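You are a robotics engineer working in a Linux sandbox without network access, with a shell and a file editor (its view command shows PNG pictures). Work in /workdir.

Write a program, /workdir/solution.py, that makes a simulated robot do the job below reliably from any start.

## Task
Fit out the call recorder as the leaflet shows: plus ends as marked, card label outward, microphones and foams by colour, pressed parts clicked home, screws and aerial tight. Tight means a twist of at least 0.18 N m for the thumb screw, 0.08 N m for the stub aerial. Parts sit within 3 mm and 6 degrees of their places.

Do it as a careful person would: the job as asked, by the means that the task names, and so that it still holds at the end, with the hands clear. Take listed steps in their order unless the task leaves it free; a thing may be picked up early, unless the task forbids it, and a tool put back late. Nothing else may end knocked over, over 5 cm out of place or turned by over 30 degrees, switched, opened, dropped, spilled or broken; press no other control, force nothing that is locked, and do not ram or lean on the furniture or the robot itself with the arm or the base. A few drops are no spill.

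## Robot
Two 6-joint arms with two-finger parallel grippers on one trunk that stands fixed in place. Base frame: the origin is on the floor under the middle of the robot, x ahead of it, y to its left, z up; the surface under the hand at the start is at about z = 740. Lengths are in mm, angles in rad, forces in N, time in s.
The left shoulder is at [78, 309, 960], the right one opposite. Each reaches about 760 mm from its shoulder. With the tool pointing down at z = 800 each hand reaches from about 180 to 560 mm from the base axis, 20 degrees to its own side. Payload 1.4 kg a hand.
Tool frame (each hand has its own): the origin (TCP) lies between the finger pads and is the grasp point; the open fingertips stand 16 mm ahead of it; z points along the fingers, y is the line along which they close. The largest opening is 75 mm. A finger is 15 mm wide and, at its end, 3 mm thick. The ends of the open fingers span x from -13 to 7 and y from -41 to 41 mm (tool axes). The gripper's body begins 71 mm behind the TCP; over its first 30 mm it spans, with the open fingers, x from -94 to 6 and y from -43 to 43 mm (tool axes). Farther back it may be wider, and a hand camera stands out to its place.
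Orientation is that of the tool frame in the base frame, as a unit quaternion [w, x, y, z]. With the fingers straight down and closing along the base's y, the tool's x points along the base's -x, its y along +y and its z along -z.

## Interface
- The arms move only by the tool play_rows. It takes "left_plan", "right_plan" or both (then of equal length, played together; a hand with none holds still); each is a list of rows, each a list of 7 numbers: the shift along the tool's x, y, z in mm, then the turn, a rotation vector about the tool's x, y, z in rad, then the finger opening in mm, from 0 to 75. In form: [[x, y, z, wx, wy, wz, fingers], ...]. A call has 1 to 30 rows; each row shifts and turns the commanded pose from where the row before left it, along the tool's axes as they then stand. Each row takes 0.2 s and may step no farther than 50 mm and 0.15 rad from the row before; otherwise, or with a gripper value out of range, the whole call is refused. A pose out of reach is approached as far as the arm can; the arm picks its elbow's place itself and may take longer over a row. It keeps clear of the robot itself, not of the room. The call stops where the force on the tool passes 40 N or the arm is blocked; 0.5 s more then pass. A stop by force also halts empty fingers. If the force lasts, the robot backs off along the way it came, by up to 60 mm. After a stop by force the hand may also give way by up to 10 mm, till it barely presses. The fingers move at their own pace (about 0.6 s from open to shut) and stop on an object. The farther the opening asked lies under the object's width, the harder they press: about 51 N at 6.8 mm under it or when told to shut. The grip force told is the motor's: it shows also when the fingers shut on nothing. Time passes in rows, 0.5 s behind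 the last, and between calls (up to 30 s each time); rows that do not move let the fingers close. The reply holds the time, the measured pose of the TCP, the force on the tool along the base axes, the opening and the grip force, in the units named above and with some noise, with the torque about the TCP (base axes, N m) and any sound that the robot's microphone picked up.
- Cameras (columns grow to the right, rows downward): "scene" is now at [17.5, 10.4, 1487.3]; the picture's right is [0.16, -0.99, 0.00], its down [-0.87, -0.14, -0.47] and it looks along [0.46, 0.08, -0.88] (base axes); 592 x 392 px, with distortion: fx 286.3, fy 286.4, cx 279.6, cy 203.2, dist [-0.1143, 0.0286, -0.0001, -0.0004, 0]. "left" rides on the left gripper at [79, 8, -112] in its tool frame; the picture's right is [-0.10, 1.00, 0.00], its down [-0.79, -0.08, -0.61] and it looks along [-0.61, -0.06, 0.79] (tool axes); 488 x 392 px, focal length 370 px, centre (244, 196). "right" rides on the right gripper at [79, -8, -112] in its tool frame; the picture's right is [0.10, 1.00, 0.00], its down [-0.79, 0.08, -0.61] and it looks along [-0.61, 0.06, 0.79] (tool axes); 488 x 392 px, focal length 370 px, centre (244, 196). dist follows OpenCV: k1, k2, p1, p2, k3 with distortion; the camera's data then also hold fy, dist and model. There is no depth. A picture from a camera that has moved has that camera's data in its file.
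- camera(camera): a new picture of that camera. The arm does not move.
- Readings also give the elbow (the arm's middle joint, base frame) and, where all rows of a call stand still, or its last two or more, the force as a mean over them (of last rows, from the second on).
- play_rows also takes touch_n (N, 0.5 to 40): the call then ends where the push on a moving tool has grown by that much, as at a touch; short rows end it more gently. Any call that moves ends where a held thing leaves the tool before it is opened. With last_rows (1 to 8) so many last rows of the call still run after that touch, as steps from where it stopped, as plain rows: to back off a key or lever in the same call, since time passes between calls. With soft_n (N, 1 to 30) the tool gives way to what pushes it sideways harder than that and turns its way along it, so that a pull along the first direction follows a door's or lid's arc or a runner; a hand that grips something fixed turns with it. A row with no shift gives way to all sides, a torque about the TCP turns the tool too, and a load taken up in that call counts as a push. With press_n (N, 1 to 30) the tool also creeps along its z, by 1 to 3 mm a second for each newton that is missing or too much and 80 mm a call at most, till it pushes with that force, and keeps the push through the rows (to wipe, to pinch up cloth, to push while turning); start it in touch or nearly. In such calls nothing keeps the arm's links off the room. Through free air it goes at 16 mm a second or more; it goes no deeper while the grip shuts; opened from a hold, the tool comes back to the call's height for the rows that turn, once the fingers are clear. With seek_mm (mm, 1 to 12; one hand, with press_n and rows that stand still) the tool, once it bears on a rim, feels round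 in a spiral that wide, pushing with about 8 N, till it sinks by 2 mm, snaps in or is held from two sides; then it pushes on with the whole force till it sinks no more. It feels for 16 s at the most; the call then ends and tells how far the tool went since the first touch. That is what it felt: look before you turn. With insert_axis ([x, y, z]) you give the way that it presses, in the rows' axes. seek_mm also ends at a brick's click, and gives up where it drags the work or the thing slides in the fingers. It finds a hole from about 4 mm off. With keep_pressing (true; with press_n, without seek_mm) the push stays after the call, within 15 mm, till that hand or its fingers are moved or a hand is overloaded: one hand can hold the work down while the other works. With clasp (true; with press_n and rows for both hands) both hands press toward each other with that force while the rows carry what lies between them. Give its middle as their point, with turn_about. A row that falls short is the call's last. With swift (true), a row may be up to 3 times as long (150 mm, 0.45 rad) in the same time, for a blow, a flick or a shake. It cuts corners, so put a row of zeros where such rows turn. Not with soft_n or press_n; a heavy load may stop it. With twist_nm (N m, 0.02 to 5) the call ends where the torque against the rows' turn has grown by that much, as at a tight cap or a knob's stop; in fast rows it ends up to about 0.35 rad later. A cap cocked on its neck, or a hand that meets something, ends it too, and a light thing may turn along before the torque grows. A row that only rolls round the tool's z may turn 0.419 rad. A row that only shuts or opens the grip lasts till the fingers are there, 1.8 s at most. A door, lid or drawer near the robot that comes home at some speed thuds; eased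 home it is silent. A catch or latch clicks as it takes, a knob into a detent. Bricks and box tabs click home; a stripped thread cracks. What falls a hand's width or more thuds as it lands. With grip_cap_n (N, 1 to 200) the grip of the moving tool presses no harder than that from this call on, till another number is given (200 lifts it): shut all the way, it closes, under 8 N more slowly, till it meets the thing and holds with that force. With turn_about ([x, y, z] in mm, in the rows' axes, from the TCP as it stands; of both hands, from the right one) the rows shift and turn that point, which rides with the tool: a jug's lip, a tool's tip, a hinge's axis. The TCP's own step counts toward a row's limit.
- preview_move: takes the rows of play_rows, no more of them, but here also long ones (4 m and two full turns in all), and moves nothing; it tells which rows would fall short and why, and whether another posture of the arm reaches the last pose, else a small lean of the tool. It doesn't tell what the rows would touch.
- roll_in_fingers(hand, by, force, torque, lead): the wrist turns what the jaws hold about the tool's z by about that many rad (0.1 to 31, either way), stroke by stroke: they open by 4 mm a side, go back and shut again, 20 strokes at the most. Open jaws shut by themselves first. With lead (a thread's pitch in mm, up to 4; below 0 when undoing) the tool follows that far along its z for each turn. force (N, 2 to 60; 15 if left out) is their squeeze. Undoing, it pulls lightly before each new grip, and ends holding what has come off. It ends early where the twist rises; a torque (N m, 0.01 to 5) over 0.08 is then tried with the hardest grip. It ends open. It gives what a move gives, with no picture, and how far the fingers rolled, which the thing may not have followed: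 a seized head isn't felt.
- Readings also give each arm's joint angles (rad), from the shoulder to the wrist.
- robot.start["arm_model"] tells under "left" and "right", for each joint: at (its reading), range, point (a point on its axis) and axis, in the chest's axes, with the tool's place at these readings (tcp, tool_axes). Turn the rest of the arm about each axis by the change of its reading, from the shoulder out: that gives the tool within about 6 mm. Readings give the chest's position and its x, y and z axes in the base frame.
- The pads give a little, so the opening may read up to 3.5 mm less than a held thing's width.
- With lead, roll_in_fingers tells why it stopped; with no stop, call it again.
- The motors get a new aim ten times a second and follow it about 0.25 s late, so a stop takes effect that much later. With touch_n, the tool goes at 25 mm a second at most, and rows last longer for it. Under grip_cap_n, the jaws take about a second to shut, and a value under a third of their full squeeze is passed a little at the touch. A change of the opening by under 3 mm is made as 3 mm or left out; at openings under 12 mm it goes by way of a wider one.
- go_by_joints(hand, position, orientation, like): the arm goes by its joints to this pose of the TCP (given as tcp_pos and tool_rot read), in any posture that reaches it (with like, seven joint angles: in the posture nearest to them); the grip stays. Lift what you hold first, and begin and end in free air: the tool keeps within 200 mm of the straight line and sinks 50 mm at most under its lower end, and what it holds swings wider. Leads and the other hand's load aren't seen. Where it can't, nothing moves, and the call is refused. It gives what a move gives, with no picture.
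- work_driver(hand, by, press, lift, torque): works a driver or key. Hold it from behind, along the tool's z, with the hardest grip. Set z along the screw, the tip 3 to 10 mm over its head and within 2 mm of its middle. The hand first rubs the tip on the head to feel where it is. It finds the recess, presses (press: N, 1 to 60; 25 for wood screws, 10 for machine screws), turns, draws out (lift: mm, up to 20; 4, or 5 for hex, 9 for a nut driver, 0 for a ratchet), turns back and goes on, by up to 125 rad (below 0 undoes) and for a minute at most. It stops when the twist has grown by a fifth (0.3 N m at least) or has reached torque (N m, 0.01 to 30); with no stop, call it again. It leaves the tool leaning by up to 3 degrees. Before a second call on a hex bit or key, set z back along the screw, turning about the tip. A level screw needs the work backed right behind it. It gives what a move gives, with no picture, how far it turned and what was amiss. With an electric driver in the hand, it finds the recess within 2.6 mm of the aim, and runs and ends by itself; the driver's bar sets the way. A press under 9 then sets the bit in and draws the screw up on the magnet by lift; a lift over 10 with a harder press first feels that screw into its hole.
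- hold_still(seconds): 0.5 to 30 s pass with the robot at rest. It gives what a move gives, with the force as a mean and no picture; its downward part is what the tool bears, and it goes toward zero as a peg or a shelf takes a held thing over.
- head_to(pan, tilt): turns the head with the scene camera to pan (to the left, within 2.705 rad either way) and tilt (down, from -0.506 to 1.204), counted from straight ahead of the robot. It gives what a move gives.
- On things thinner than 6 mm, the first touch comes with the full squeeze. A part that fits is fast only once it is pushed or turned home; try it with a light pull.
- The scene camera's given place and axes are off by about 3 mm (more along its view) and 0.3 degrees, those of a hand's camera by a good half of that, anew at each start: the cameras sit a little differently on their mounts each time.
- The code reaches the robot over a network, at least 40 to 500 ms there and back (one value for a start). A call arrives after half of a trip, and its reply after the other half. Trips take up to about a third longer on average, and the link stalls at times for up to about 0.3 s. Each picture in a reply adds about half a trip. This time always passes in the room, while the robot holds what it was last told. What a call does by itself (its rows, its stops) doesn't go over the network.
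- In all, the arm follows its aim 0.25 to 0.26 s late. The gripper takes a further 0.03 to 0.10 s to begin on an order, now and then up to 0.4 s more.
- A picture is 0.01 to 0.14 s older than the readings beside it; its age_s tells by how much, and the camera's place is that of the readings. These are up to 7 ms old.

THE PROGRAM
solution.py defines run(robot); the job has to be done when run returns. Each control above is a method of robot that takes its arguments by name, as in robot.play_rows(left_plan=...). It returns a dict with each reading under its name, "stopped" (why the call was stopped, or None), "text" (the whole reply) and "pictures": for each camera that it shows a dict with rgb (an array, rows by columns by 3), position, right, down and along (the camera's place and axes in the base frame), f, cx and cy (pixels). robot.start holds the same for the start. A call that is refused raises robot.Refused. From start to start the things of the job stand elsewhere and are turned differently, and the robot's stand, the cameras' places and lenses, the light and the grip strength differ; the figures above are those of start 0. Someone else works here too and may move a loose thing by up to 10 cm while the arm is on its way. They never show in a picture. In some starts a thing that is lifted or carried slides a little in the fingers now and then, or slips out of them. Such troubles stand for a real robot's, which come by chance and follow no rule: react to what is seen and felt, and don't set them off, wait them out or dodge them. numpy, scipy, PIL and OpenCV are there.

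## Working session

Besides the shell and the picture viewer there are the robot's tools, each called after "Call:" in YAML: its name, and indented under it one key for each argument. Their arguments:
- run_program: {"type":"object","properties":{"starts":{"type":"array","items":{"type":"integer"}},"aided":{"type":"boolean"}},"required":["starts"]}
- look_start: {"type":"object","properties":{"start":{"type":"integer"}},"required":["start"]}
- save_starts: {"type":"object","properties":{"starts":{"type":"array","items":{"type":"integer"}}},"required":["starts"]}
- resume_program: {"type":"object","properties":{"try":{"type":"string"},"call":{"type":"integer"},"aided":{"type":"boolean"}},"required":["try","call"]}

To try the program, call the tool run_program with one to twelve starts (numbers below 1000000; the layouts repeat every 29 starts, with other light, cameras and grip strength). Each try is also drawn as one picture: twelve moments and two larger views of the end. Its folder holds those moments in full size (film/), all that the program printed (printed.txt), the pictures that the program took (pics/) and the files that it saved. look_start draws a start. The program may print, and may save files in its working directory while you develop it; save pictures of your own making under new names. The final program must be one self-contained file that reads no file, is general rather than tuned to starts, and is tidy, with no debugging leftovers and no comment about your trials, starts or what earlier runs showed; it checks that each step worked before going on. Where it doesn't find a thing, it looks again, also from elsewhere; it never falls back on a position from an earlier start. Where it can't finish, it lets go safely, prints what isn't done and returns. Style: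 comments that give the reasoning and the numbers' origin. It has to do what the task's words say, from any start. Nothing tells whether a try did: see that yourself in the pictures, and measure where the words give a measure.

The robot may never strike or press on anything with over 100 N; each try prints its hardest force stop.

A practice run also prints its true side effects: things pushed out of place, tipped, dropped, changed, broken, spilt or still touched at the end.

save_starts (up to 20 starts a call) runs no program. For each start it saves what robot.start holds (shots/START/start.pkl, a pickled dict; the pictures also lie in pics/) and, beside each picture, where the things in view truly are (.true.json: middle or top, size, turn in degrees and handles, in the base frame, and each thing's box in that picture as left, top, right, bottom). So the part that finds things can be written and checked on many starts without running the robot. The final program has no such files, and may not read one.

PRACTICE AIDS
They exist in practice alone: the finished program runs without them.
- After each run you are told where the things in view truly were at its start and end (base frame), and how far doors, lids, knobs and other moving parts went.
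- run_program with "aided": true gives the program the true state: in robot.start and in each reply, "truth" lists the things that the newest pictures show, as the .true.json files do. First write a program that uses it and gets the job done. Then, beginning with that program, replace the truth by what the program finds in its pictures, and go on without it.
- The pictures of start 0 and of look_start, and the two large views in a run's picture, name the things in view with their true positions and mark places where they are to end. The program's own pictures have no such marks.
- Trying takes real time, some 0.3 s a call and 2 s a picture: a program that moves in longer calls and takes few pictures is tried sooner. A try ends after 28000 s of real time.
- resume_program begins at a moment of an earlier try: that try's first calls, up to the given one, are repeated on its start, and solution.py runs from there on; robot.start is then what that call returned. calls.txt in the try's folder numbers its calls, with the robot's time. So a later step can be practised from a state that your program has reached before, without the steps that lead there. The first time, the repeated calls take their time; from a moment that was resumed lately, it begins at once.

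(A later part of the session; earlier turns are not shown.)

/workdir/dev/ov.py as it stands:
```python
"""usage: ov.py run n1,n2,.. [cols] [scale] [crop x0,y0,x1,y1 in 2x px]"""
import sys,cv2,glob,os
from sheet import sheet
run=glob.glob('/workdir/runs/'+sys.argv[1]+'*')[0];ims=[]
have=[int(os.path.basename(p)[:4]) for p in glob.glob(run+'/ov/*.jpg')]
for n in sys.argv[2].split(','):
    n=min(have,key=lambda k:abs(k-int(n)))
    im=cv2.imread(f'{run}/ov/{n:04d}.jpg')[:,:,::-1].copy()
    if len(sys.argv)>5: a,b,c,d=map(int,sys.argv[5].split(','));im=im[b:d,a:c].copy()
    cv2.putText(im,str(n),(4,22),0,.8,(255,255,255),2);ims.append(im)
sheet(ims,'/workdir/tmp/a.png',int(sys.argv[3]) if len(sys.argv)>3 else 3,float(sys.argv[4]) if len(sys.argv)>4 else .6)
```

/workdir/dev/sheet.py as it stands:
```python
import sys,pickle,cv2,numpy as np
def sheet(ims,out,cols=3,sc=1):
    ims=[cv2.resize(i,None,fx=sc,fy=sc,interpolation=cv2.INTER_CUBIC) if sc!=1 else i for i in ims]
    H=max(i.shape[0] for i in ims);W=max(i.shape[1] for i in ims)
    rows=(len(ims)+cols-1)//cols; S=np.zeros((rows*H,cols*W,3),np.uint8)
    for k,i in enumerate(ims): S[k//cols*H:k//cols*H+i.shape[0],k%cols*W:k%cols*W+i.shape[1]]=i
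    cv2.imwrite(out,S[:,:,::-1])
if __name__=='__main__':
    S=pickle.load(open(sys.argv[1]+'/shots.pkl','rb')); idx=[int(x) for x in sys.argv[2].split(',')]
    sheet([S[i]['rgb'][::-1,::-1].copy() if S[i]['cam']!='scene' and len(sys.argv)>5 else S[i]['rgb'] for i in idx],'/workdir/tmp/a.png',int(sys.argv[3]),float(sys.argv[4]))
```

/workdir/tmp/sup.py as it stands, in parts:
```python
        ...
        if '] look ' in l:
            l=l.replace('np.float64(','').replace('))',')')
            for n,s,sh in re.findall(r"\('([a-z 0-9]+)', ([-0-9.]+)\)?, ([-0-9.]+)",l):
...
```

View /workdir/tmp/b.png

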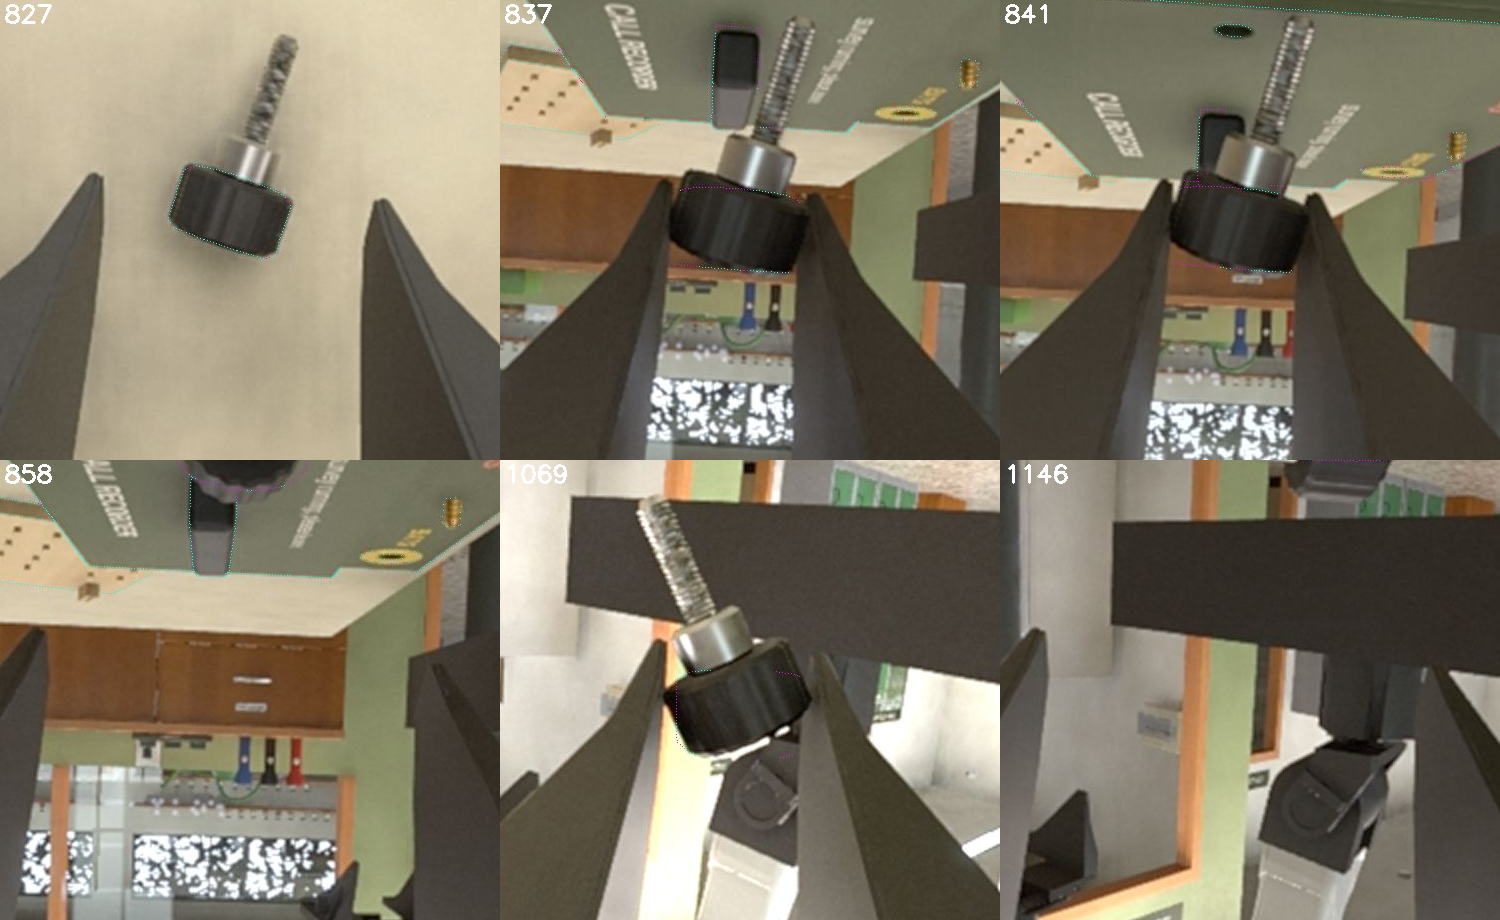

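View /workdir/tmp/a.png

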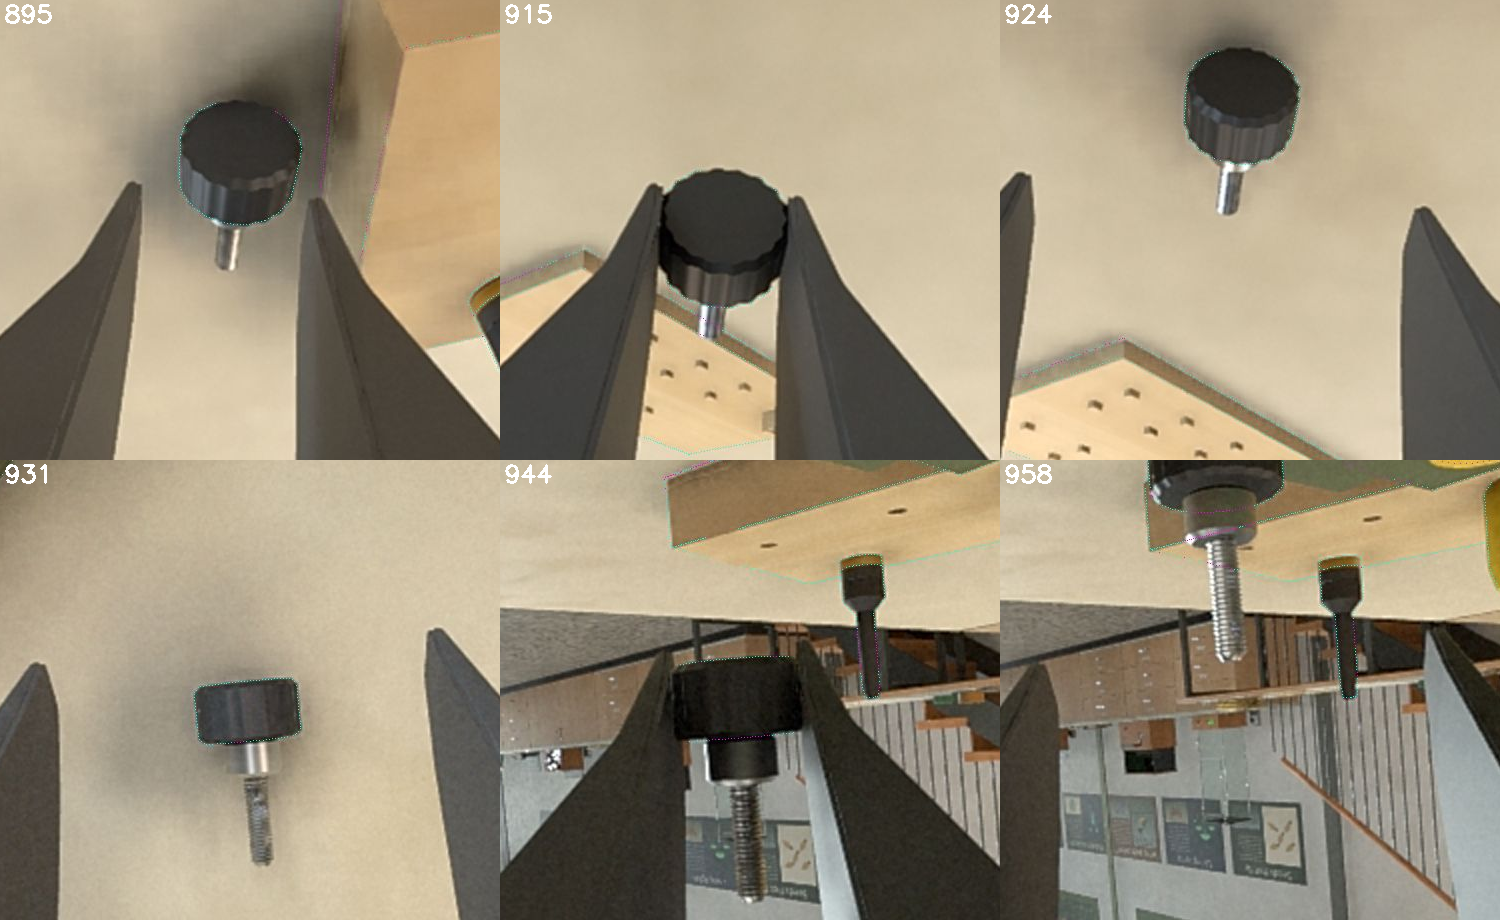

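```bash
cd /workdir/dev; cat p3_vision.py; sed -n '/^class Mesh/,$p' p1_math.py
```

```text
from p2_models import *

# ------------------------------------------------------------------ vision
# Things are found by drawing their models into a picture and moving them till
# the drawn edges lie on the picture's edges.
# Brightness and two colour differences; colour weighs more as shading spares it.
OPPONENT = np.float32([[0.33, 0.34, 0.33], [0.9, -0.9, 0], [0.4, 0.4, -0.8]])


class View:
    """A picture as a pinhole camera at `pose` (x right, y down, z along) sees it."""

    def __init__(self, rgb, f, centre, pose):
        self.rgb, self.f, self.centre, self.pose = rgb, f, np.array(centre, float), pose
        self.size = np.array(rgb.shape[1::-1])
        self.raw, self.tones = rgb, rgb @ OPPONENT.T
        self.robot = []     # (mesh, pose in the camera's frame) of robot parts in view
        self.blind = np.zeros(rgb.shape[:2], np.uint8)      # pixels that tell nothing
        self.table = self.blind == 0                        # pixels with the table behind them

    def develop(self, gain):
        self.rgb = self.raw * gain
        self.tones = self.rgb @ OPPONENT.T

    def pixels(self, local):
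        return self.f * local[..., :2] / np.maximum(local[..., 2:], 1.0) + self.centre

    def project(self, points):
        return self.pixels(apply(inv(self.pose), points))

    def rays(self, uv):
        uv = (np.asarray(uv, float) - self.centre) / self.f
        return np.concatenate([uv, np.ones_like(uv[..., :1])], -1) @ self.pose[:3, :3].T

    def at_height(self, uv, z):
        d = self.rays(uv)
        return self.pose[:3, 3] + d * (z - self.pose[2, 3]) / np.minimum(d[..., 2:], -1e-3)

    def window(self, mesh, pose, margin):
        """Corners of the part of the picture that holds this mesh."""
        uv = self.project(apply(pose, mesh.points))
        low = np.clip(uv.min(0) - margin, 0, self.size - 2).astype(int)
        return low, np.clip(uv.max(0) + margin + 1, low + 2, self.size).astype(int)


class Drawing:
    """What a view would show of items = [(mesh, pose), ...] and the robot.
    owner is the item's index, -1 for the table and -2 for the robot."""

    def __init__(self, view, items, window=None):
        self.low, high = window or (np.zeros(2, int), view.size)
        shape = tuple((high - self.low)[::-1])
        self.f = view.f
        self.centre = view.centre - self.low
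        self.near = np.zeros(shape, np.float32)     # 1 / depth
        self.owner = np.full(shape, -1, np.int16)
        self.rgb = np.empty(shape + (3,), np.float32)
        self.rgb[:] = PAINTS[MAT]
        self.paint = np.full(shape, MAT, np.uint8)
        self.up = view.pose[2, :3]
        back = inv(view.pose)
        for k, (mesh, pose) in enumerate(items):
            self.add(mesh, back @ pose, k)
        for mesh, local in view.robot:
            self.add(mesh, local, -2)

    def add(self, mesh, local, owner):
        P = apply(local, mesh.points)
        N = mesh.normal @ local[:3, :3].T
        first = mesh.start[:-1]
        away = (N * P[first]).sum(1)
        uv = self.f * P[:, :2] / np.maximum(P[:, 2:], 5.0) + self.centre
        size = self.near.shape[::-1]
        low = np.clip(np.floor(np.minimum.reduceat(uv, first)), 0, size).astype(int)
        high = np.clip(np.ceil(np.maximum.reduceat(uv, first)) + 1, 0, size).astype(int)
        shown = (away < -1e-3) & (high > low).all(1) & (np.minimum.reduceat(P[:, 2], first) > 5)
        colour = PAINTS[mesh.colour] * (0.64 + 0.36 * N @ self.up)[:, None]    # the light comes from above
        for k in np.flatnonzero(shown):
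            (u0, v0), (u1, v1) = low[k], high[k]
            mask = np.zeros((v1 - v0, u1 - u0), np.uint8)
            corners = (uv[mesh.start[k]:mesh.start[k + 1]] - low[k]) * 16
            cv2.fillConvexPoly(mask, np.rint(corners).astype(np.int32), 1, shift=4)
            a, b, c = N[k] / away[k]
            near = ((np.arange(u0, u1) - self.centre[0]) * (a / self.f)
                    + ((np.arange(v0, v1) - self.centre[1]) * (b / self.f) + c)[:, None])
            near = np.minimum(near, 1 / P[mesh.start[k]:mesh.start[k + 1], 2].min())
            area = np.s_[v0:v1, u0:u1]
            wins = (mask > 0) & (near > self.near[area])
            self.near[area][wins] = near[wins]
            self.owner[area][wins] = owner
            self.rgb[area][wins] = colour[k]
            self.paint[area][wins] = mesh.colour[k]

    def read(self, layer, uv):
        return pixel(layer, uv - self.low)


def pixel(image, uv):
    uv = np.clip(np.rint(uv).astype(int), 0, np.array(image.shape[1::-1]) - 1)
    return image[uv[..., 1], uv[..., 0]]


def sample(image, uv):
    uv = uv.astype(np.float32)
    return cv2.remap(image, uv[..., 0], uv[..., 1], cv2.INTER_LINEAR, borderMode=cv2.BORDER_REPLICATE)


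def likeness(seen, wanted, level):
    """0..1: how well colour steps `seen` match the steps `wanted` where the
    picture has the brightness `level`."""
    size, due = np.linalg.norm(seen, axis=-1), np.linalg.norm(wanted, axis=-1)
    cos = (seen * wanted).sum(-1) / (size * due + 1e-6)
    strong = size ** 2 / (size ** 2 + (0.16 * due + 0.03 * level + 2) ** 2)
    return strong * np.maximum(cos, 0) ** 2


class Outline:
    """Points on the edges of items[index] that a view should show, each with
    the colour step that is to be expected across it."""

    def __init__(self, view, items, index, margin=12, most=450):
        self.view = view
        mesh, pose = items[index]
        local = inv(view.pose) @ pose
        P = apply(local, mesh.points)
        front = (mesh.normal @ local[:3, :3].T * P[mesh.start[:-1]]).sum(1) < 0
        a, b = front[mesh.sides].T
        ends = mesh.edge[((a != b) | (mesh.sharp & a)) & (P[mesh.edge, 2].min(1) > 10)]
        uv = view.pixels(P)
        span = uv[ends[:, 1]] - uv[ends[:, 0]]
        length = np.minimum(np.linalg.norm(span, axis=1), 600) + 1e-6
        total = np.r_[0, np.cumsum(length)]
        along = np.arange(0.7, total[-1], np.clip(total[-1] / 1500, 1.5, 3))
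        k = np.searchsorted(total, along) - 1
        self.ends, self.share = ends[k], ((along - total[k]) / length[k])[:, None]
        self.normal = unit(span[k]) @ [[0, 1], [-1, 0]]
        self.lay_on(mesh)
        seen = apply(local, self.points)
        self.uv = view.pixels(seen)

        drawing = Drawing(view, items, view.window(mesh, pose, margin + 4))
        across = self.uv[:, None] + self.normal[:, None] * np.array([-1.6, 1.6])[:, None]
        tones = drawing.read(drawing.rgb, across) @ OPPONENT.T
        # Shade can undo a small step in brightness, so there the colour counts the more.
        self.stress = np.ones((len(tones), 3), np.float32)
        self.stress[:, 0] = np.clip(np.abs(tones[:, 1, 0] - tones[:, 0, 0]) / (0.42 * tones[..., 0].mean(1)), 0.45, 1) ** 2
        self.step = (tones[:, 1] - tones[:, 0]) * self.stress
        owner = drawing.read(drawing.owner, across)
        hidden = cv2.dilate((drawing.owner == -2).astype(np.uint8), np.ones((5, 5), np.uint8))
        keep = np.flatnonzero(
            (drawing.read(drawing.near, across).min(1) * (seen[:, 2] - 2.5) < 1) & (owner == index).any(1)
            & (np.linalg.norm(self.step, axis=1) > 12) & (drawing.read(hidden, self.uv) == 0)
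            & ((self.uv > 3) & (self.uv < view.size - 4)).all(1) & (pixel(view.blind, self.uv) == 0))
        if len(keep) > most:
            keep = keep[np.linspace(0, len(keep) - 1, most).astype(int)]
        for name in ("ends", "share", "normal", "points", "uv", "step", "stress"):
            setattr(self, name, getattr(self, name)[keep])
        self.count = len(keep)

    def lay_on(self, mesh):
        self.points = (1 - self.share) * mesh.points[self.ends[:, 0]] + self.share * mesh.points[self.ends[:, 1]]

    def slide(self, reach, best=3):
        """The likeliest shifts in the picture, within `reach` px, of the outline as a whole."""
        pick = np.s_[::max(1, self.count // 160)]
        stride = 1.0 if reach <= 10 else 2.0
        line = np.arange(-reach, reach + 0.1, stride)
        shifts = np.stack(np.meshgrid(line, line), -1).reshape(-1, 2)
        soft = cv2.GaussianBlur(self.view.tones, (0, 0), 0.6 * stride)
        at = self.uv[pick] + shifts[:, None]
        a, b = (sample(soft, at + s * stride * self.normal[pick]) for s in (-1.1, 1.1))
        score = likeness((b - a) * self.stress[pick], self.step[pick], (a + b)[..., 0] / 2 * self.stress[pick, 0])
        score = score.mean(1).reshape(len(line), -1)
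        peaks = np.flatnonzero(score >= cv2.dilate(score, np.ones((5, 5), np.uint8)))
        peaks = peaks[np.argsort(-score.ravel()[peaks])[:best]]
        return [(float(score.ravel()[k]), shifts[k]) for k in peaks]

    def search(self, reach):
        """Finds up to four edges across each point, to a fraction of a pixel."""
        s = np.arange(-reach - 1.5, reach + 1.6, 0.5)
        at = self.uv[:, None] + self.normal[:, None] * s[:, None]
        side = self.normal[:, None, ::-1] * (0.8, -0.8)
        line = sum(sample(self.view.tones, at + k * side) for k in (-1, 0, 1)) / 3 * self.stress[:, None]
        steps, s = line[:, 4:] - line[:, :-4], s[2:-2]
        rise = (steps * unit(self.step)[:, None]).sum(-1)
        left, mid, right = rise[:, :-2], rise[:, 1:-1], rise[:, 2:]
        quality = likeness(steps, self.step[:, None], line[:, 2:-2, 0])[:, 1:-1] * ((mid >= left) & (mid > right))
        exact = s[1:-1] + 0.25 * (right - left) / np.maximum(2 * mid - left - right, 1e-6)
        top = np.argsort(-quality, axis=1)[:, :4]
        self.quality = np.take_along_axis(quality, top, 1)
        self.found = np.clip(np.take_along_axis(exact, top, 1), -reach - 1, reach + 1)

    def offsets(self, local):
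        return ((self.view.pixels(apply(local, self.points)) - self.uv) * self.normal).sum(1)

    def match(self, offsets, blur):
        """Each point's miss in px and its weight, taking edges within about `blur` px."""
        miss = offsets[:, None] - self.found
        w = self.quality * np.exp(-0.5 * (miss / blur) ** 2)
        total = w.sum(1) + 1e-9
        return (w * miss).sum(1) / total, total / (total + 0.25)

    def support(self, offsets):
        """The share of the outline that lies on a fitting edge."""
        miss = offsets[:, None] - self.found
        return float((self.quality * np.exp(-0.5 * (miss / 1.1) ** 2)).max(1).mean())


STEPS = np.diag(np.repeat([1e-3, 1e-5], 3))       # for derivatives by differences


def settle(outline, place, x, prior, blurs):
    """Least squares on edges. place(x) is the outline's pose in the camera's
    frame; x is drawn toward zero with the information matrix `prior`.
    Returns x, the outline's support and the information that it adds."""
    for k, blur in enumerate(blurs):
        now = outline.offsets(place(x))
        if k % 3 == 0:
            J = np.array([(outline.offsets(place(x + d)) - now) / d.sum() for d in STEPS]).T
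        miss, weight = outline.match(now, blur)
        # Neighbouring points err together, so each counts for less than its own 0.3 px.
        weight = weight / (1.0 + blur ** 2)
        H = J.T @ (J * weight[:, None])
        x = x - np.linalg.solve(H + prior, J.T @ (weight * miss) + prior @ x)
    return x, outline.support(outline.offsets(place(x))), H


WIDE = (3.5, 3, 2.5, 2, 1.6, 1.3, 1, 1, 0.8)
NARROW = (1.5, 1.2, 1, 0.8, 0.7, 0.7)


def fit(view, moving, others, centre, cov):
    """Moves the first of the items `moving` about `centre` onto the picture's edges, given
    the covariance of that motion; the rest ride on it. Returns as settle() does, or None."""
    pose, back = moving[0][1], inv(view.pose)
    prior = np.linalg.inv(cov)

    def place(x):
        return back @ about(centre, x) @ pose

    def outline(x, margin=12):
        return Outline(view, [(mesh, about(centre, x) @ T) for mesh, T in moving] + others, 0, margin)

    first = outline(np.zeros(6))
    if first.count < 12:
        return None
    # First the outline is slid about as a whole, also turned a little round the line of sight.
    middle = apply(pose, first.points).mean(0)
    J = np.array([(view.project(apply(about(centre, d), middle)) - view.project(middle)) / 1e-4
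                  for d in np.eye(6) * 1e-4]).T
    reach = int(np.clip(3 * np.sqrt(np.linalg.eigvalsh(J @ cov @ J.T)[-1]), 4, 48))
    gain = cov @ J.T @ np.linalg.inv(J @ cov @ J.T + np.eye(2) * 0.25)
    ray = np.r_[0, 0, 0, unit(middle - view.pose[:3, 3])]
    roll = cov @ ray / np.sqrt(ray @ cov @ ray)
    roll -= gain @ J @ roll
    starts = []
    for k in (0, -1.3, 1.3) if abs(roll @ ray) * norm(first.uv.std(0)) > 2.5 else (0,):
        shape = outline(k * roll) if k else first
        if shape.count >= 12:
            starts += [(score * np.exp(-0.01 * (x @ prior @ x)), x) for score, d in shape.slide(reach, 2)
                       for x in [k * roll + gain @ d]]
    starts.sort(key=lambda s: -s[0])
    best = None
    for score, x in starts[:3]:
        if score < 0.75 * starts[0][0]:
            break
        for blurs, span in ((WIDE, 7), (WIDE[3:], 4), (NARROW, 3))[int(reach <= 8):]:
            shape = outline(x, span)
            if shape.count < 12:
                break
            shape.search(span)
            x, support, H = settle(shape, place, x, prior, blurs)
        else:
            if best is None or support > best[1]:
                best = x, support, H
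    return best


def misfit(rgb, paint, blur=0.06):
    """How badly a paint explains each pixel. Shade dims a paint; gloss, and
    blur by about the share `blur`, mix the colour of table or wood into it."""
    own, mat = PAINTS[paint], PAINTS[MAT]
    share, spread, mixed = {MAT: (0.95, 0.13, 0), WOOD: (0.9, 0.17, 0), WHITE: (0.85, 0.15, 0.03)}.get(paint, (0.78, 0.2, blur))
    ways = np.array([own * spread, mat * (mixed + 0.02), (PAINTS[WOOD] - mat) * mixed * 1.5])
    cov = ways.T @ ways + np.eye(3) * 3.5 ** 2
    d = (rgb - (share * own + mixed * mat)) @ np.linalg.cholesky(np.linalg.inv(cov)).astype(np.float32)
    return np.log1p(np.minimum(np.einsum("...i,...i", d, d), 50) / 3) + np.float32(np.log(np.linalg.det(cov) / 2e5) / 6)


class Clues:
    """For each pixel, how much better a paint explains it than the things
    that are known already. This finds things anywhere, to a few mm."""

    def __init__(self, view, items, play):
        self.view, self.play = view, np.ones((2 * play + 1,) * 2, np.uint8)
        smooth = cv2.GaussianBlur(view.rgb, (0, 0), 0.5)
        blur = 0.04 + 0.035 * (view.pose[2, 3] - TABLE) / view.f        # it grows with the size of a pixel
        self.costs = np.array([misfit(smooth, paint, blur) for paint in range(len(PAINTS))])
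        self.rest = self.costs[MAT].copy()
        self.near = np.zeros_like(self.rest)
        self.open = (view.blind == 0) & view.table
        self.explain(items)

    def explain(self, items, window=None):
        """Takes known things into account; they may be drawn `play` px off."""
        drawing = Drawing(self.view, items, window)
        (u, v), (h, w) = drawing.low, drawing.near.shape
        area = np.s_[v:v + h, u:u + w]
        for paint in np.unique(drawing.paint):
            there = cv2.dilate((drawing.paint == paint).astype(np.uint8), self.play) > 0
            np.minimum(self.rest[area], self.costs[paint][area], out=self.rest[area], where=there)
        self.near[area] = np.maximum(self.near[area], drawing.near)
        # The leaflet shows pictures of the very things that are looked for.
        covered = (drawing.owner == -2) | np.isin(drawing.owner, [k for k, (m, _) in enumerate(items) if m is LEAFLET.mesh])
        self.open[area] &= cv2.dilate(covered.astype(np.uint8), np.ones((7, 7), np.uint8)) == 0

    def copy(self):
        twin = copy.copy(self)
        twin.rest, twin.near, twin.open = self.rest.copy(), self.near.copy(), self.open.copy()
        return twin

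    def maps(self, kind):
        paints, index = np.unique(kind.dots[2], return_inverse=True)
        return (self.rest - self.costs[paints]) * self.open, index

    def weigh(self, kind, maps, attitude, centres, stride=1):
        """The clues under a thing in this attitude at each of `centres`: their sum
        over its whole area, as a mean, and the share of that area that is in sight."""
        (layers, index), view = maps, self.view
        back = inv(view.pose)
        R = (back @ attitude)[:3, :3]
        centres = apply(back, centres).astype(np.float32)
        area = np.maximum(-unit(centres) @ (kind.dots[1][::stride] @ R.T).T, 0).astype(np.float32)
        used = area.any(0)
        area, P = area[:, used], centres[:, None] + ((kind.dots[0][::stride][used] - kind.middle) @ R.T).astype(np.float32)
        u, v = (np.rint(P[..., i] / np.maximum(P[..., 2], 1) * view.f + view.centre[i]).astype(np.int32) for i in (0, 1))
        at = np.clip(v, 0, view.size[1] - 1) * view.size[0] + np.clip(u, 0, view.size[0] - 1)
        shown = area * ((u >= 0) & (u < view.size[0]) & (v >= 0) & (v < view.size[1])
                        & self.open.take(at) & (self.near.take(at) * (P[..., 2] - 9) < 1))
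        whole = area.sum(1) + 1e-6
        total = (shown * layers.take(at + index[::stride][used] * self.rest.size)).sum(1)
        return total * stride, total / whole, shown.sum(1) / whole
class Mesh:
    """Convex coloured faces. Faces that are not 'sure' hide what lies behind
    them, but their edges are not looked for in a picture."""

    def __init__(self):
        self.faces, self.colour, self.sure = [], [], []

    def face(self, points, colour, sure=True):
        self.faces.append(np.asarray(points, float))
        self.colour.append(colour)
        self.sure.append(sure)

    def loft(self, rings, colours, sure=True):
        """Skin over rings (anticlockwise seen from the last one). One colour
        for each band; the two ends come first and last. None leaves it out."""
        rings = np.asarray(rings, float)
        if colours[0] is not None:
            self.face(rings[0][::-1], colours[0], sure)
        for a, b, colour in zip(rings, rings[1:], colours[1:]):
            for i in range(len(a) if colour is not None else 0):
                self.face([a[i - 1], a[i], b[i], b[i - 1]], colour, sure)
        if colours[-1] is not None:
            self.face(rings[-1], colours[-1], sure)

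    def box(self, xs, ys, zs, colour, sure=True):
        (x0, x1), (y0, y1) = sorted(xs), sorted(ys)
        self.loft([[(x0, y0, z), (x1, y0, z), (x1, y1, z), (x0, y1, z)] for z in zs], [colour] * 3, sure)

    def lathe(self, profile, colours, centre=(0, 0), sure=True):
        """A body of revolution from (radius, height) pairs."""
        self.loft([circle(r, (*centre, z)) for r, z in profile], colours, sure)

    def patch(self, xs, ys, z, colour, sure=True):
        (x0, x1), (y0, y1) = sorted(xs), sorted(ys)
        self.face([(x0, y0, z), (x1, y0, z), (x1, y1, z), (x0, y1, z)], colour, sure)

    def done(self, creases=False):
        """Finds the edges. Without `creases` only outlines and borders between
        colours count, since shading is hard to foresee on small round things."""
        self.colour = np.array(self.colour)
        self.points = np.vstack(self.faces)
        self.start = np.cumsum([0] + [len(f) for f in self.faces])
        self.normal = unit([np.cross(f, np.roll(f, -1, 0)).sum(0) for f in self.faces])
        owners = {}
        for k, f in enumerate(self.faces):
            keys = [tuple(p) for p in f.round(3)]
            for i in range(len(f) if self.sure[k] else 0):
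                edge = (self.start[k] + (i - 1) % len(f), self.start[k] + i)
                owners.setdefault(frozenset((keys[i - 1], keys[i])), [edge]).append(k)
        self.edge = np.array([o[0] for o in owners.values()], int).reshape(-1, 2)
        self.sides = np.array([(o[1], o[-1]) for o in owners.values()], int).reshape(-1, 2)
        a, b = self.sides.T
        self.sharp = ((a == b) | (self.colour[a] != self.colour[b])
                      | (creases & ((self.normal[a] * self.normal[b]).sum(1) < 0.8)))
        return self

    def dots(self, step):
        """About one point for each `step` squared of the surface: its place, its
        normal times the area it stands for, and its colour."""
        corners, owner = zip(*[(f[[0, i, i + 1]], k) for k, f in enumerate(self.faces) for i in range(1, len(f) - 1)])
        a, b, c = np.array(corners).transpose(1, 0, 2)
        total = np.cumsum(np.linalg.norm(np.cross(b - a, c - a), axis=1) / 2)
        n = int(total[-1] / step ** 2)
        k = np.searchsorted(total, (np.arange(n) + 0.5) * total[-1] / n)
        s, t = (np.arange(n)[:, None] * r % 1 for r in (0.7548777, 0.5698403))      # spread evenly
        points = a[k] + np.sqrt(s) * (b[k] - a[k] + t * (c[k] - b[k]))
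        face = np.array(owner)[k]
        return points, self.normal[face] * total[-1] / n, self.colour[face]
```

```bash
cd /workdir; f(){ grep -v "trim \|     move\|still?" runs/$1/log.txt | sed 's/np.float64//g' | awk -F'[][ ]' -v a=$2 -v b=$3 '$2>=a && $2<=b' | cut -c1-200; }; f 021_start38 585 695; ls runs/021_start38/state | tr '\n' ' '; python dev/ov.py 021_start38 588,654,659,692 2 0.6
```

```text
[585 853] look left [('case', 0.66, (0.77)), ('drier', 0.78, (0.87))] ov/0585.jpg
[585 853] check drier True 1 True [ 0.82 -0.63  0.01] [318.0, 91.0, 761.0] yaw -10.0 tilt 0 [321.0, 25.0, 764.0] yaw 90.0 tilt 0
[585 853] advance lid
[585 853] relay lid left 14.0 [560. 120. 734.] [0. 0. 1.]
[588 859] look left [('lid', 0.0, (0.7))] ov/0588.jpg
[588 859] !! Trying again: the lid is not where it was
[591 864] advance lid
[594 870] lost lid
[594 870] inspect left [644.81 352.42 760.41] doubt: ['lid', 'leaflet'] ov/0594.jpg
[597 876] ink [np.float32(38.663715), np.float32(25.207142)]
[597 876] survey ov/0597.jpg
[600 882] inspect left [660.95 436.76 760.5 ] doubt: ['leaflet'] ov/0600.jpg
[600 882] relay lid left 14.4 [560.  80. 734.] [0. 0. 1.]
[603 889] look left [('lid', 0.77, (0.62))] ov/0603.jpg
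[606 892] look left [('lid', 0.73, (0.73))] ov/0606.jpg
[616 905] at grip 28 [ 0.13  0.57  0.93 -0.01 -0.02 -0.01]
[617 906] shut 69.5 55.9
[618 909] lifted [ 0.03  2.01  0.77 -0.01 -0.01  0.  ]
[621 914] look left [('lid', 0.56, (0.76))] ov/0621.jpg
[623 918] down [-6.95  2.8  -4.9  -0.02 -0.01  0.02] [-3.2, 1.2, 0.2]
[630 926] look left [('lid', 0.72, (0.58))] ov/0630.jpg
[630 926] advance lid
[630 926] relay lid left 8.5 [560.  80. 734.] [0. 0. 1.]
[633 933] look left [('lid', 0.81, (0.62))] ov/0633.jpg
[636 936] look left [('lid', 0.81, (0.61))] ov/0636.jpg
[640 942] at grip 14 [-0.2  -0.49  0.6   0.01 -0.    0.01]
[641 942] shut 13.7 55.9
[642 945] lifted [ 1.97 -0.64  0.66  0.   -0.   -0.  ]
[645 949] look left [('lid', 0.76, (0.62))] ov/0645.jpg
[647 953] down [-2.37 -0.01 -5.15 -0.   -0.    0.  ] [-3.4, 1.1, 1.4]
[654 960] look left [('lid', 0.78, (0.58))] ov/0654.jpg
[654 960] advance lid
[654 960] ===== lid lid left 2.8 [ 0.18 -0.18 -0.97] [564.0, 78.0, 760.0] yaw 135.0 tilt 0
[655 964] astray [ 0.   -0.03  0.07 -0.04  0.   -0.01]
[659 967] look left [('lid', 0.78, (0.65))] ov/0659.jpg
[659 967] !! Trying again: there is no room for the hand
[662 970] advance lid
[662 970] relay lid left 9.3 [560.  80. 734.] [0. 0. 1.]
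[665 976] look left [('lid', 0.76, (0.6))] ov/0665.jpg
[668 979] look left [('lid', 0.81, (0.67))] ov/0668.jpg
[673 986] at grip 14 [ 0.06  0.26  0.03 -0.01  0.    0.  ]
[674 987] shut 13.7 55.9
[675 989] lifted [-3.41  0.66  0.12 -0.01 -0.02  0.  ]
[678 994] look left [('lid', 0.85, (0.71))] ov/0678.jpg
[680 997] down [-4.76  1.42 -4.31 -0.   -0.01 -0.  ] [-2.1, 0.3, 4.0]
[687 1005] look left [('lid', 0.85, (0.57))] ov/0687.jpg
[687 1005] advance lid
[687 1005] ===== lid lid left 2.8 [ 0.26 -0.   -0.96] [563.0, 77.0, 760.0] yaw 180.0 tilt 0
[692 1011] look left [('lid', 0.8, (0.63))] ov/0692.jpg
[692 1011] !! Trying again: there is no room for the hand
[695 1014] advance lid
[695 1014] relay lid left 9.5 [560. 120. 734.] [0. 0. 1.]
0056.pkl 0067.pkl 0089.pkl 0101.pkl 0126.pkl 0153.pkl 0165.pkl 0186.pkl 0203.pkl 0228.pkl 0249.pkl 0263.pkl 0361.pkl 0463.pkl 0547.pkl 0560.pkl 0585.pkl 0591.pkl 0630.pkl 0654.pkl 0662.pkl 0687.pkl 0695.pkl 0720.pkl 0726.pkl 0749.pkl 0755.pkl 0781.pkl 0793.pkl 0818.pkl 0834.pkl 0858.pkl 0887.pkl 0904.pkl 0921.pkl 1018.pkl 1045.pkl 1066.pkl 1146.pkl 1209.pkl 1230.pkl 1252.pkl 1275.pkl 1308.pkl 1331.pkl 1354.pkl 1379.pkl 1403.pkl 1425.pkl 1450.pkl 1482.pkl 1507.pkl 1530.pkl 1567.pkl 1571.pkl 1597.pkl 1621.pkl 1642.pkl 1663.pkl 1684.pkl 
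```

View /workdir/tmp/a.png

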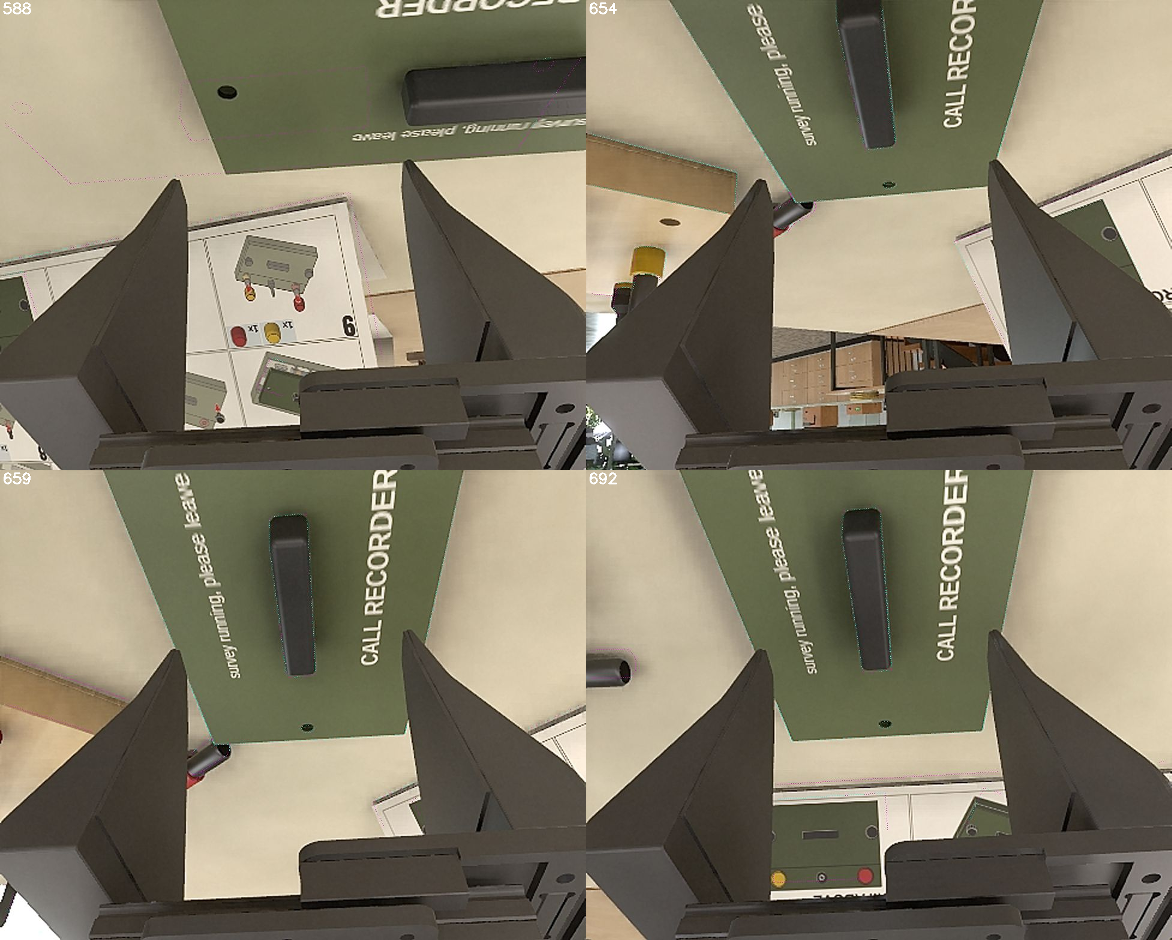

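```bash
cd /workdir; f(){ grep -v "trim \|     move\|still?" runs/$1/log.txt | sed 's/np.float64//g' | awk -F'[][ ]' -v a=$2 -v b=$3 '$2>=a && $2<=b' | cut -c1-170; }; f 021_start30 398 548 | grep -v look; echo;  f 021_start30 575 808 | grep "stroke\|!!\|check"; echo; f 021_start34 800 888 | grep "stroke\|!!\|check";  f 021_start45 963 1199 | grep "stroke\|!!\|check"; sed -n 420,436p runs/021_start30/calls.txt
```

```text
[398 646] check screw 1 False 0 True [1.02 5.94 0.01] [331.0, -97.0, 791.0] yaw -20.0 tilt 0 [310.0, 5.0, 764.0] yaw 90.0 tilt 0
[398 646] advance thumb screw
[411 667] at grip 14 [-0.68 -1.3   0.24  0.    0.   -0.  ]
[411 667] strokes of 3.93 right 45.5 [331.0, -97.0, 791.0] yaw -20.0 tilt 0
[415 672] shut 24.1 22.2
[417 681]  stroke 0 0.03 [ 4.14 -2.36  1.95 -0.01  0.01 -0.05] [1.3, 1.1, 2.7] 24.1 None
[426 698] shut 24.4 22.0
[428 706]  stroke 1 0.0 [ 2.4  -2.23  3.37 -0.01  0.01 -0.04] [2.8, 0.0, 2.3] 24.4 None
[435 721] shut 24.1 23.0
[437 730]  stroke 2 0.0 [ 2.87 -1.8   0.9  -0.01  0.02 -0.04] [2.2, -0.4, 3.0] 24.1 None
[444 745] shut 24.4 23.2
[446 753]  stroke 3 0.02 [ 3.78 -2.11  2.42 -0.01  0.01 -0.04] [2.1, 1.0, 2.0] 24.4 None
[453 768] shut 24.4 22.5
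[455 776]  stroke 4 0.0 [ 3.34 -1.89  1.94 -0.01  0.02 -0.05] [1.2, 0.4, 3.5] 24.4 None
[462 791] shut 24.4 22.8
[464 800]  stroke 5 -0.01 [ 3.4  -2.23  0.94 -0.01  0.02 -0.04] [1.3, -0.2, 3.4] 24.1 None
[471 814] shut 24.8 23.6
[473 823]  stroke 6 -0.04 [ 3.27 -2.48  2.64 -0.01  0.01 -0.04] [2.6, 0.6, 2.4] 24.4 None
[482 840] shut 24.1 23.5
[484 848]  stroke 7 0.0 [ 2.9  -2.23  2.68 -0.01  0.02 -0.02] [1.4, -0.1, 2.5] 24.1 None
[490 862] shut 24.4 22.1
[492 870]  stroke 8 0.01 [ 3.66 -2.32  1.98 -0.01  0.02 -0.04] [1.2, 0.0, 4.4] 24.4 None
[499 885] shut 24.1 23.4
[501 893]  stroke 9 0.22 [-0.37 -2.11  3.44 -0.02 -0.01 -0.07] [3.1, 0.6, 3.4] 24.1 None
[510 910] shut 24.4 28.7
[511 917]    >> stopped in row 30 (right hand): the held thing left the tool; the commanded pose is now the measured one
[511 917] !! Trying again: stopped in row 30 (right hand): the held thing left the tool; the commanded pose is now the measured one
[515 922] advance thumb screw
[528 944] at grip 14 [-0.44  1.02  0.95 -0.   -0.01 -0.  ]
[528 944] strokes of 3.93 right 45.5 [330.0, -97.0, 785.0] yaw 91.0 tilt 0
[531 950] shut 24.4 24.2
[533 958]  stroke 0 0.16 [-3.14 -1.91  1.85 -0.   -0.01 -0.06] [2.4, -1.6, 2.5] 24.1 None
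[540 973] shut 24.4 29.4
[542 981]  stroke 1 0.57 [ 3.12 -2.42  2.03 -0.01  0.01 -0.09] [2.9, 0.6, 2.9] 24.4 None
[548 988] check screw 1 True 2 True [1.08 1.86 0.01] [330.0, -97.0, 785.0] yaw 77.0 tilt 0 [310.0, 5.0, 764.0] yaw 90.0 tilt 0
[548 988] advance thumb screw
[548 988] ===== thumb screw screw 2 right 2.6 [ 0.14 -0.24 -0.96] [460.0, -383.0, 770.0] yaw -65.0 tilt 0

[575 1026] check screw 2 False 0 True [0.23 6.33 0.  ] [332.0, 107.0, 791.0] yaw 34.0 tilt 0 [310.0, 5.0, 764.0] yaw 90.0 tilt 0
[588 1050] strokes of 3.93 left 45.5 [332.0, 107.0, 791.0] yaw 34.0 tilt 0
[593 1063]  stroke 0 -0.02 [-2.28 -0.11  2.06 -0.01 -0.01 -0.03] [0.6, -2.1, 1.2] 24.1 None
[601 1085]  stroke 1 0.0 [-0.91 -0.18  2.2  -0.01  0.   -0.02] [1.2, -4.0, 2.6] 24.4 None
[609 1107]  stroke 2 -0.04 [-1.78  0.12  1.91 -0.01 -0.01 -0.03] [1.4, -2.6, 3.2] 23.7 None
[617 1129]  stroke 3 0.02 [-0.22 -0.48  2.21 -0.    0.   -0.03] [0.0, -3.4, 0.6] 24.4 None
[625 1150]  stroke 4 -0.02 [-2.73 -0.03  3.57 -0.   -0.01 -0.03] [0.0, -1.3, 2.4] 23.7 None
[635 1175]  stroke 5 0.0 [-0.74 -0.4   1.76 -0.01 -0.01 -0.04] [1.1, -2.3, 1.9] 24.4 None
[642 1195]  stroke 6 -0.02 [-0.92  0.18  3.71  0.   -0.01 -0.04] [0.6, -2.9, 1.1] 24.1 None
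[650 1218]  stroke 7 0.01 [ 1.71 -0.43  2.55  0.01  0.01 -0.03] [-1.1, -1.8, 1.8] 24.4 None
[660 1242]  stroke 8 0.15 [ 0.01  0.03  2.14 -0.   -0.01 -0.05] [0.3, -1.8, 0.6] 24.1 None
[668 1262] !! Trying again: stopped in row 24 (left hand): the held thing left the tool; the commanded pose is now the measured one
[682 1285] strokes of 3.93 left 45.5 [331.0, 107.0, 785.0] yaw 144.0 tilt 0
[687 1298]  stroke 0 0.24 [-5.92 -0.6   0.91 -0.01 -0.04 -0.07] [0.1, -3.1, 3.4] 23.7 None
[695 1320]  stroke 1 0.21 [ 6.11 -0.21  0.85 -0.02  0.02 -0.07] [3.1, -1.2, -0.2] 24.1 None
[703 1342]  stroke 2 0.43 [ 3.57 -1.15  0.93 -0.01  0.   -0.1 ] [2.9, -2.3, 0.9] 24.4 None
[709 1348] check screw 2 True 2 True [1.18 1.94 0.01] [331.0, 107.0, 785.0] yaw 122.0 tilt 0 [310.0, 5.0, 764.0] yaw 90.0 tilt 0
[749 1414] check aerial False 0 True [0.81 4.58 0.01] [250.0, 6.0, 818.0] yaw -106.0 tilt 0 [310.0, 5.0, 764.0] yaw 90.0 tilt 0
[759 1429] strokes of 2.88 right 27.8 [250.0, 6.0, 818.0] yaw -106.0 tilt 0
[762 1437]  stroke 0 -0.01 [ 2.91 -2.38  3.93 -0.    0.02 -0.05] [0.8, 2.4, 0.4] 20.0 None
[768 1454]  stroke 1 0.02 [ 3.   -1.79  1.93 -0.    0.02 -0.04] [1.2, 0.6, 3.1] 20.4 None
[775 1471]  stroke 2 -0.03 [ 1.43 -2.32  2.81 -0.    0.01 -0.04] [2.9, 1.4, 1.1] 20.0 None
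[782 1489]  stroke 3 0.0 [ 1.49 -1.66  2.46 -0.01  0.   -0.05] [1.1, 1.4, -0.2] 20.0 None
[788 1505]  stroke 4 -0.01 [ 1.22 -1.99  3.03 -0.01  0.   -0.05] [2.0, 1.7, -0.1] 20.0 None
[795 1523]  stroke 5 0.0 [ 2.21 -1.93  1.08 -0.    0.02 -0.04] [1.8, 1.0, 2.6] 20.0 None
[802 1541]  stroke 6 0.12 [ 2.65 -1.93  1.89 -0.    0.01 -0.06] [1.9, 0.9, 0.8] 20.4 None
[808 1548] check aerial True 2 True [0.35 0.67 0.01] [250.0, 6.0, 815.0] yaw -104.0 tilt 0 [310.0, 5.0, 764.0] yaw 90.0 tilt 0

[800 1154] check screw 2 False 0 True [0.96 4.93 0.02] [332.0, 26.0, 791.0] yaw -49.0 tilt 0 [354.0, -76.0, 764.0] yaw -90.0 tilt 0
[812 1178] strokes of 3.93 left 45.5 [332.0, 26.0, 791.0] yaw -49.0 tilt 0
[817 1190]  stroke 0 -0.01 [-0.94 -0.75  2.47 -0.   -0.   -0.03] [1.0, -2.1, 0.7] 24.0 None
[824 1210]  stroke 1 -0.03 [ 0.22 -0.29  1.49 -0.    0.   -0.03] [1.6, -2.6, 2.2] 24.5 None
[832 1232]  stroke 2 -0.04 [-0.92 -0.1   2.31  0.   -0.   -0.04] [1.1, -0.3, 1.8] 24.0 None
[841 1255]  stroke 3 -0.02 [ 0.88 -0.51  1.78 -0.    0.01 -0.03] [1.4, -0.7, 1.8] 24.3 None
[849 1277]  stroke 4 0.01 [ 0.06 -0.63  2.08 -0.    0.01 -0.03] [0.9, -2.7, 1.4] 24.1 None
[858 1300]  stroke 5 0.0 [ 0.45 -0.57  2.06 -0.01  0.01 -0.02] [1.4, -2.3, 1.0] 24.0 None
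[867 1322]  stroke 6 -0.02 [ 0.4  -0.58 -0.04 -0.01  0.   -0.03] [1.8, -2.6, 2.5] 24.5 None
[874 1343]  stroke 7 -0.03 [ 0.81 -0.51  1.73 -0.01  0.01 -0.03] [1.5, -2.3, 1.4] 24.0 None
[882 1364]  stroke 8 0.26 [ 0.76 -0.81  2.54 -0.02  0.01 -0.05] [2.1, -3.9, 1.3] 24.5 None
[888 1371] check screw 2 True 2 True [0.31 0.15 0.  ] [332.0, 26.0, 785.0] yaw 110.0 tilt 0 [354.0, -76.0, 764.0] yaw -90.0 tilt 0
[963 1891] check screw 1 False 0 True [2.02 4.68 0.07] [289.0, 11.0, 791.0] yaw -90.0 tilt 0 [310.0, 113.0, 764.0] yaw -90.0 tilt 0
[974 1919] strokes of 3.93 left 45.5 [289.0, 11.0, 791.0] yaw -90.0 tilt 0
[978 1932]  stroke 0 -0.03 [-1.03 -0.99 -0.1  -0.01 -0.01 -0.04] [1.9, -3.0, 3.7] 24.3 None
[987 1958]  stroke 1 0.0 [-0.07 -0.95  0.92 -0.    0.01 -0.03] [0.0, -2.2, 3.2] 23.9 None
[995 1982]  stroke 2 -0.02 [-0.29 -0.93  2.78  0.    0.   -0.04] [-0.1, -1.5, 1.9] 24.3 None
[1004 2008]  stroke 3 -0.01 [-0.73 -0.87  1.42 -0.    0.01 -0.04] [-0.4, -2.2, 2.9] 23.9 None
[1013 2034]  stroke 4 -0.02 [-0.03 -0.94  1.09 -0.    0.01 -0.04] [0.9, -1.7, 2.2] 24.3 None
[1022 2061]  stroke 5 0.0 [-1.64 -0.89  1.81 -0.   -0.01 -0.04] [1.0, -3.3, 1.6] 23.9 None
[1032 2089]  stroke 6 -0.02 [-0.54 -1.22  1.8  -0.    0.   -0.04] [-0.3, -2.8, 2.3] 24.3 None
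[1041 2115]  stroke 7 -0.01 [-0.88 -0.85  1.58 -0.    0.   -0.04] [-0.7, -3.2, 2.4] 23.9 None
[1049 2139]  stroke 8 0.16 [-0.43 -0.96  2.14 -0.    0.01 -0.04] [-1.0, -2.9, 1.7] 24.3 None
[1058 2165]  stroke 9 0.41 [-1.47 -0.58  2.14 -0.02 -0.02 -0.08] [1.0, -3.1, 1.9] 23.9 None
[1066 2176] check screw 1 True 2 True [ 0.68 -0.21  0.01] [289.0, 11.0, 785.0] yaw 12.0 tilt 0 [310.0, 113.0, 764.0] yaw -90.0 tilt 0
[1123 2281] check aerial False 0 True [0.09 3.   0.  ] [370.0, 113.0, 818.0] yaw -9.0 tilt 0 [310.0, 113.0, 764.0] yaw -90.0 tilt 0
[1139 2317] strokes of 3.93 left 33.8 [370.0, 113.0, 818.0] yaw -9.0 tilt 0
[1145 2332]  stroke 0 -0.01 [ 0.37 -1.19  0.12 -0.01  0.   -0.02] [1.9, -1.3, 2.4] 20.1 None
[1155 2360]  stroke 1 -0.01 [ 0.04 -1.06  1.98 -0.   -0.   -0.04] [0.8, -1.7, 1.4] 20.1 None
[1166 2388]  stroke 2 -0.04 [-0.35 -1.25  1.98 -0.    0.01 -0.03] [1.4, -2.4, 1.7] 20.1 None
[1174 2413]  stroke 3 -0.01 [-1.87 -1.14  2.65 -0.   -0.01 -0.03] [1.4, -1.7, 0.8] 20.1 None
[1184 2440]  stroke 4 0.07 [-0.08 -1.25  2.42 -0.01 -0.01 -0.05] [1.7, -1.6, 1.9] 20.1 None
[1193 2466]  stroke 5 0.15 [-0.8  -1.11  2.51 -0.01 -0.01 -0.06] [1.7, -0.9, 1.3] 20.1 None
[1199 2475] check aerial True 2 True [0.19 0.29 0.  ] [370.0, 113.0, 815.0] yaw 0.0 tilt 0 [310.0, 113.0, 764.0] yaw -90.0 tilt 0
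420 689.7 s play_rows
421 691.3 s play_rows
422 692.5 s play_rows
423 693.8 s play_rows
424 695.0 s play_rows
425 696.2 s play_rows
426 698.2 s play_rows
427 704.8 s play_rows
428 706.4 s play_rows
429 707.6 s play_rows
430 708.6 s play_rows
431 715.3 s play_rows
432 716.9 s play_rows
433 718.1 s play_rows
434 719.4 s play_rows
435 721.2 s play_rows
436 727.8 s play_rows
```

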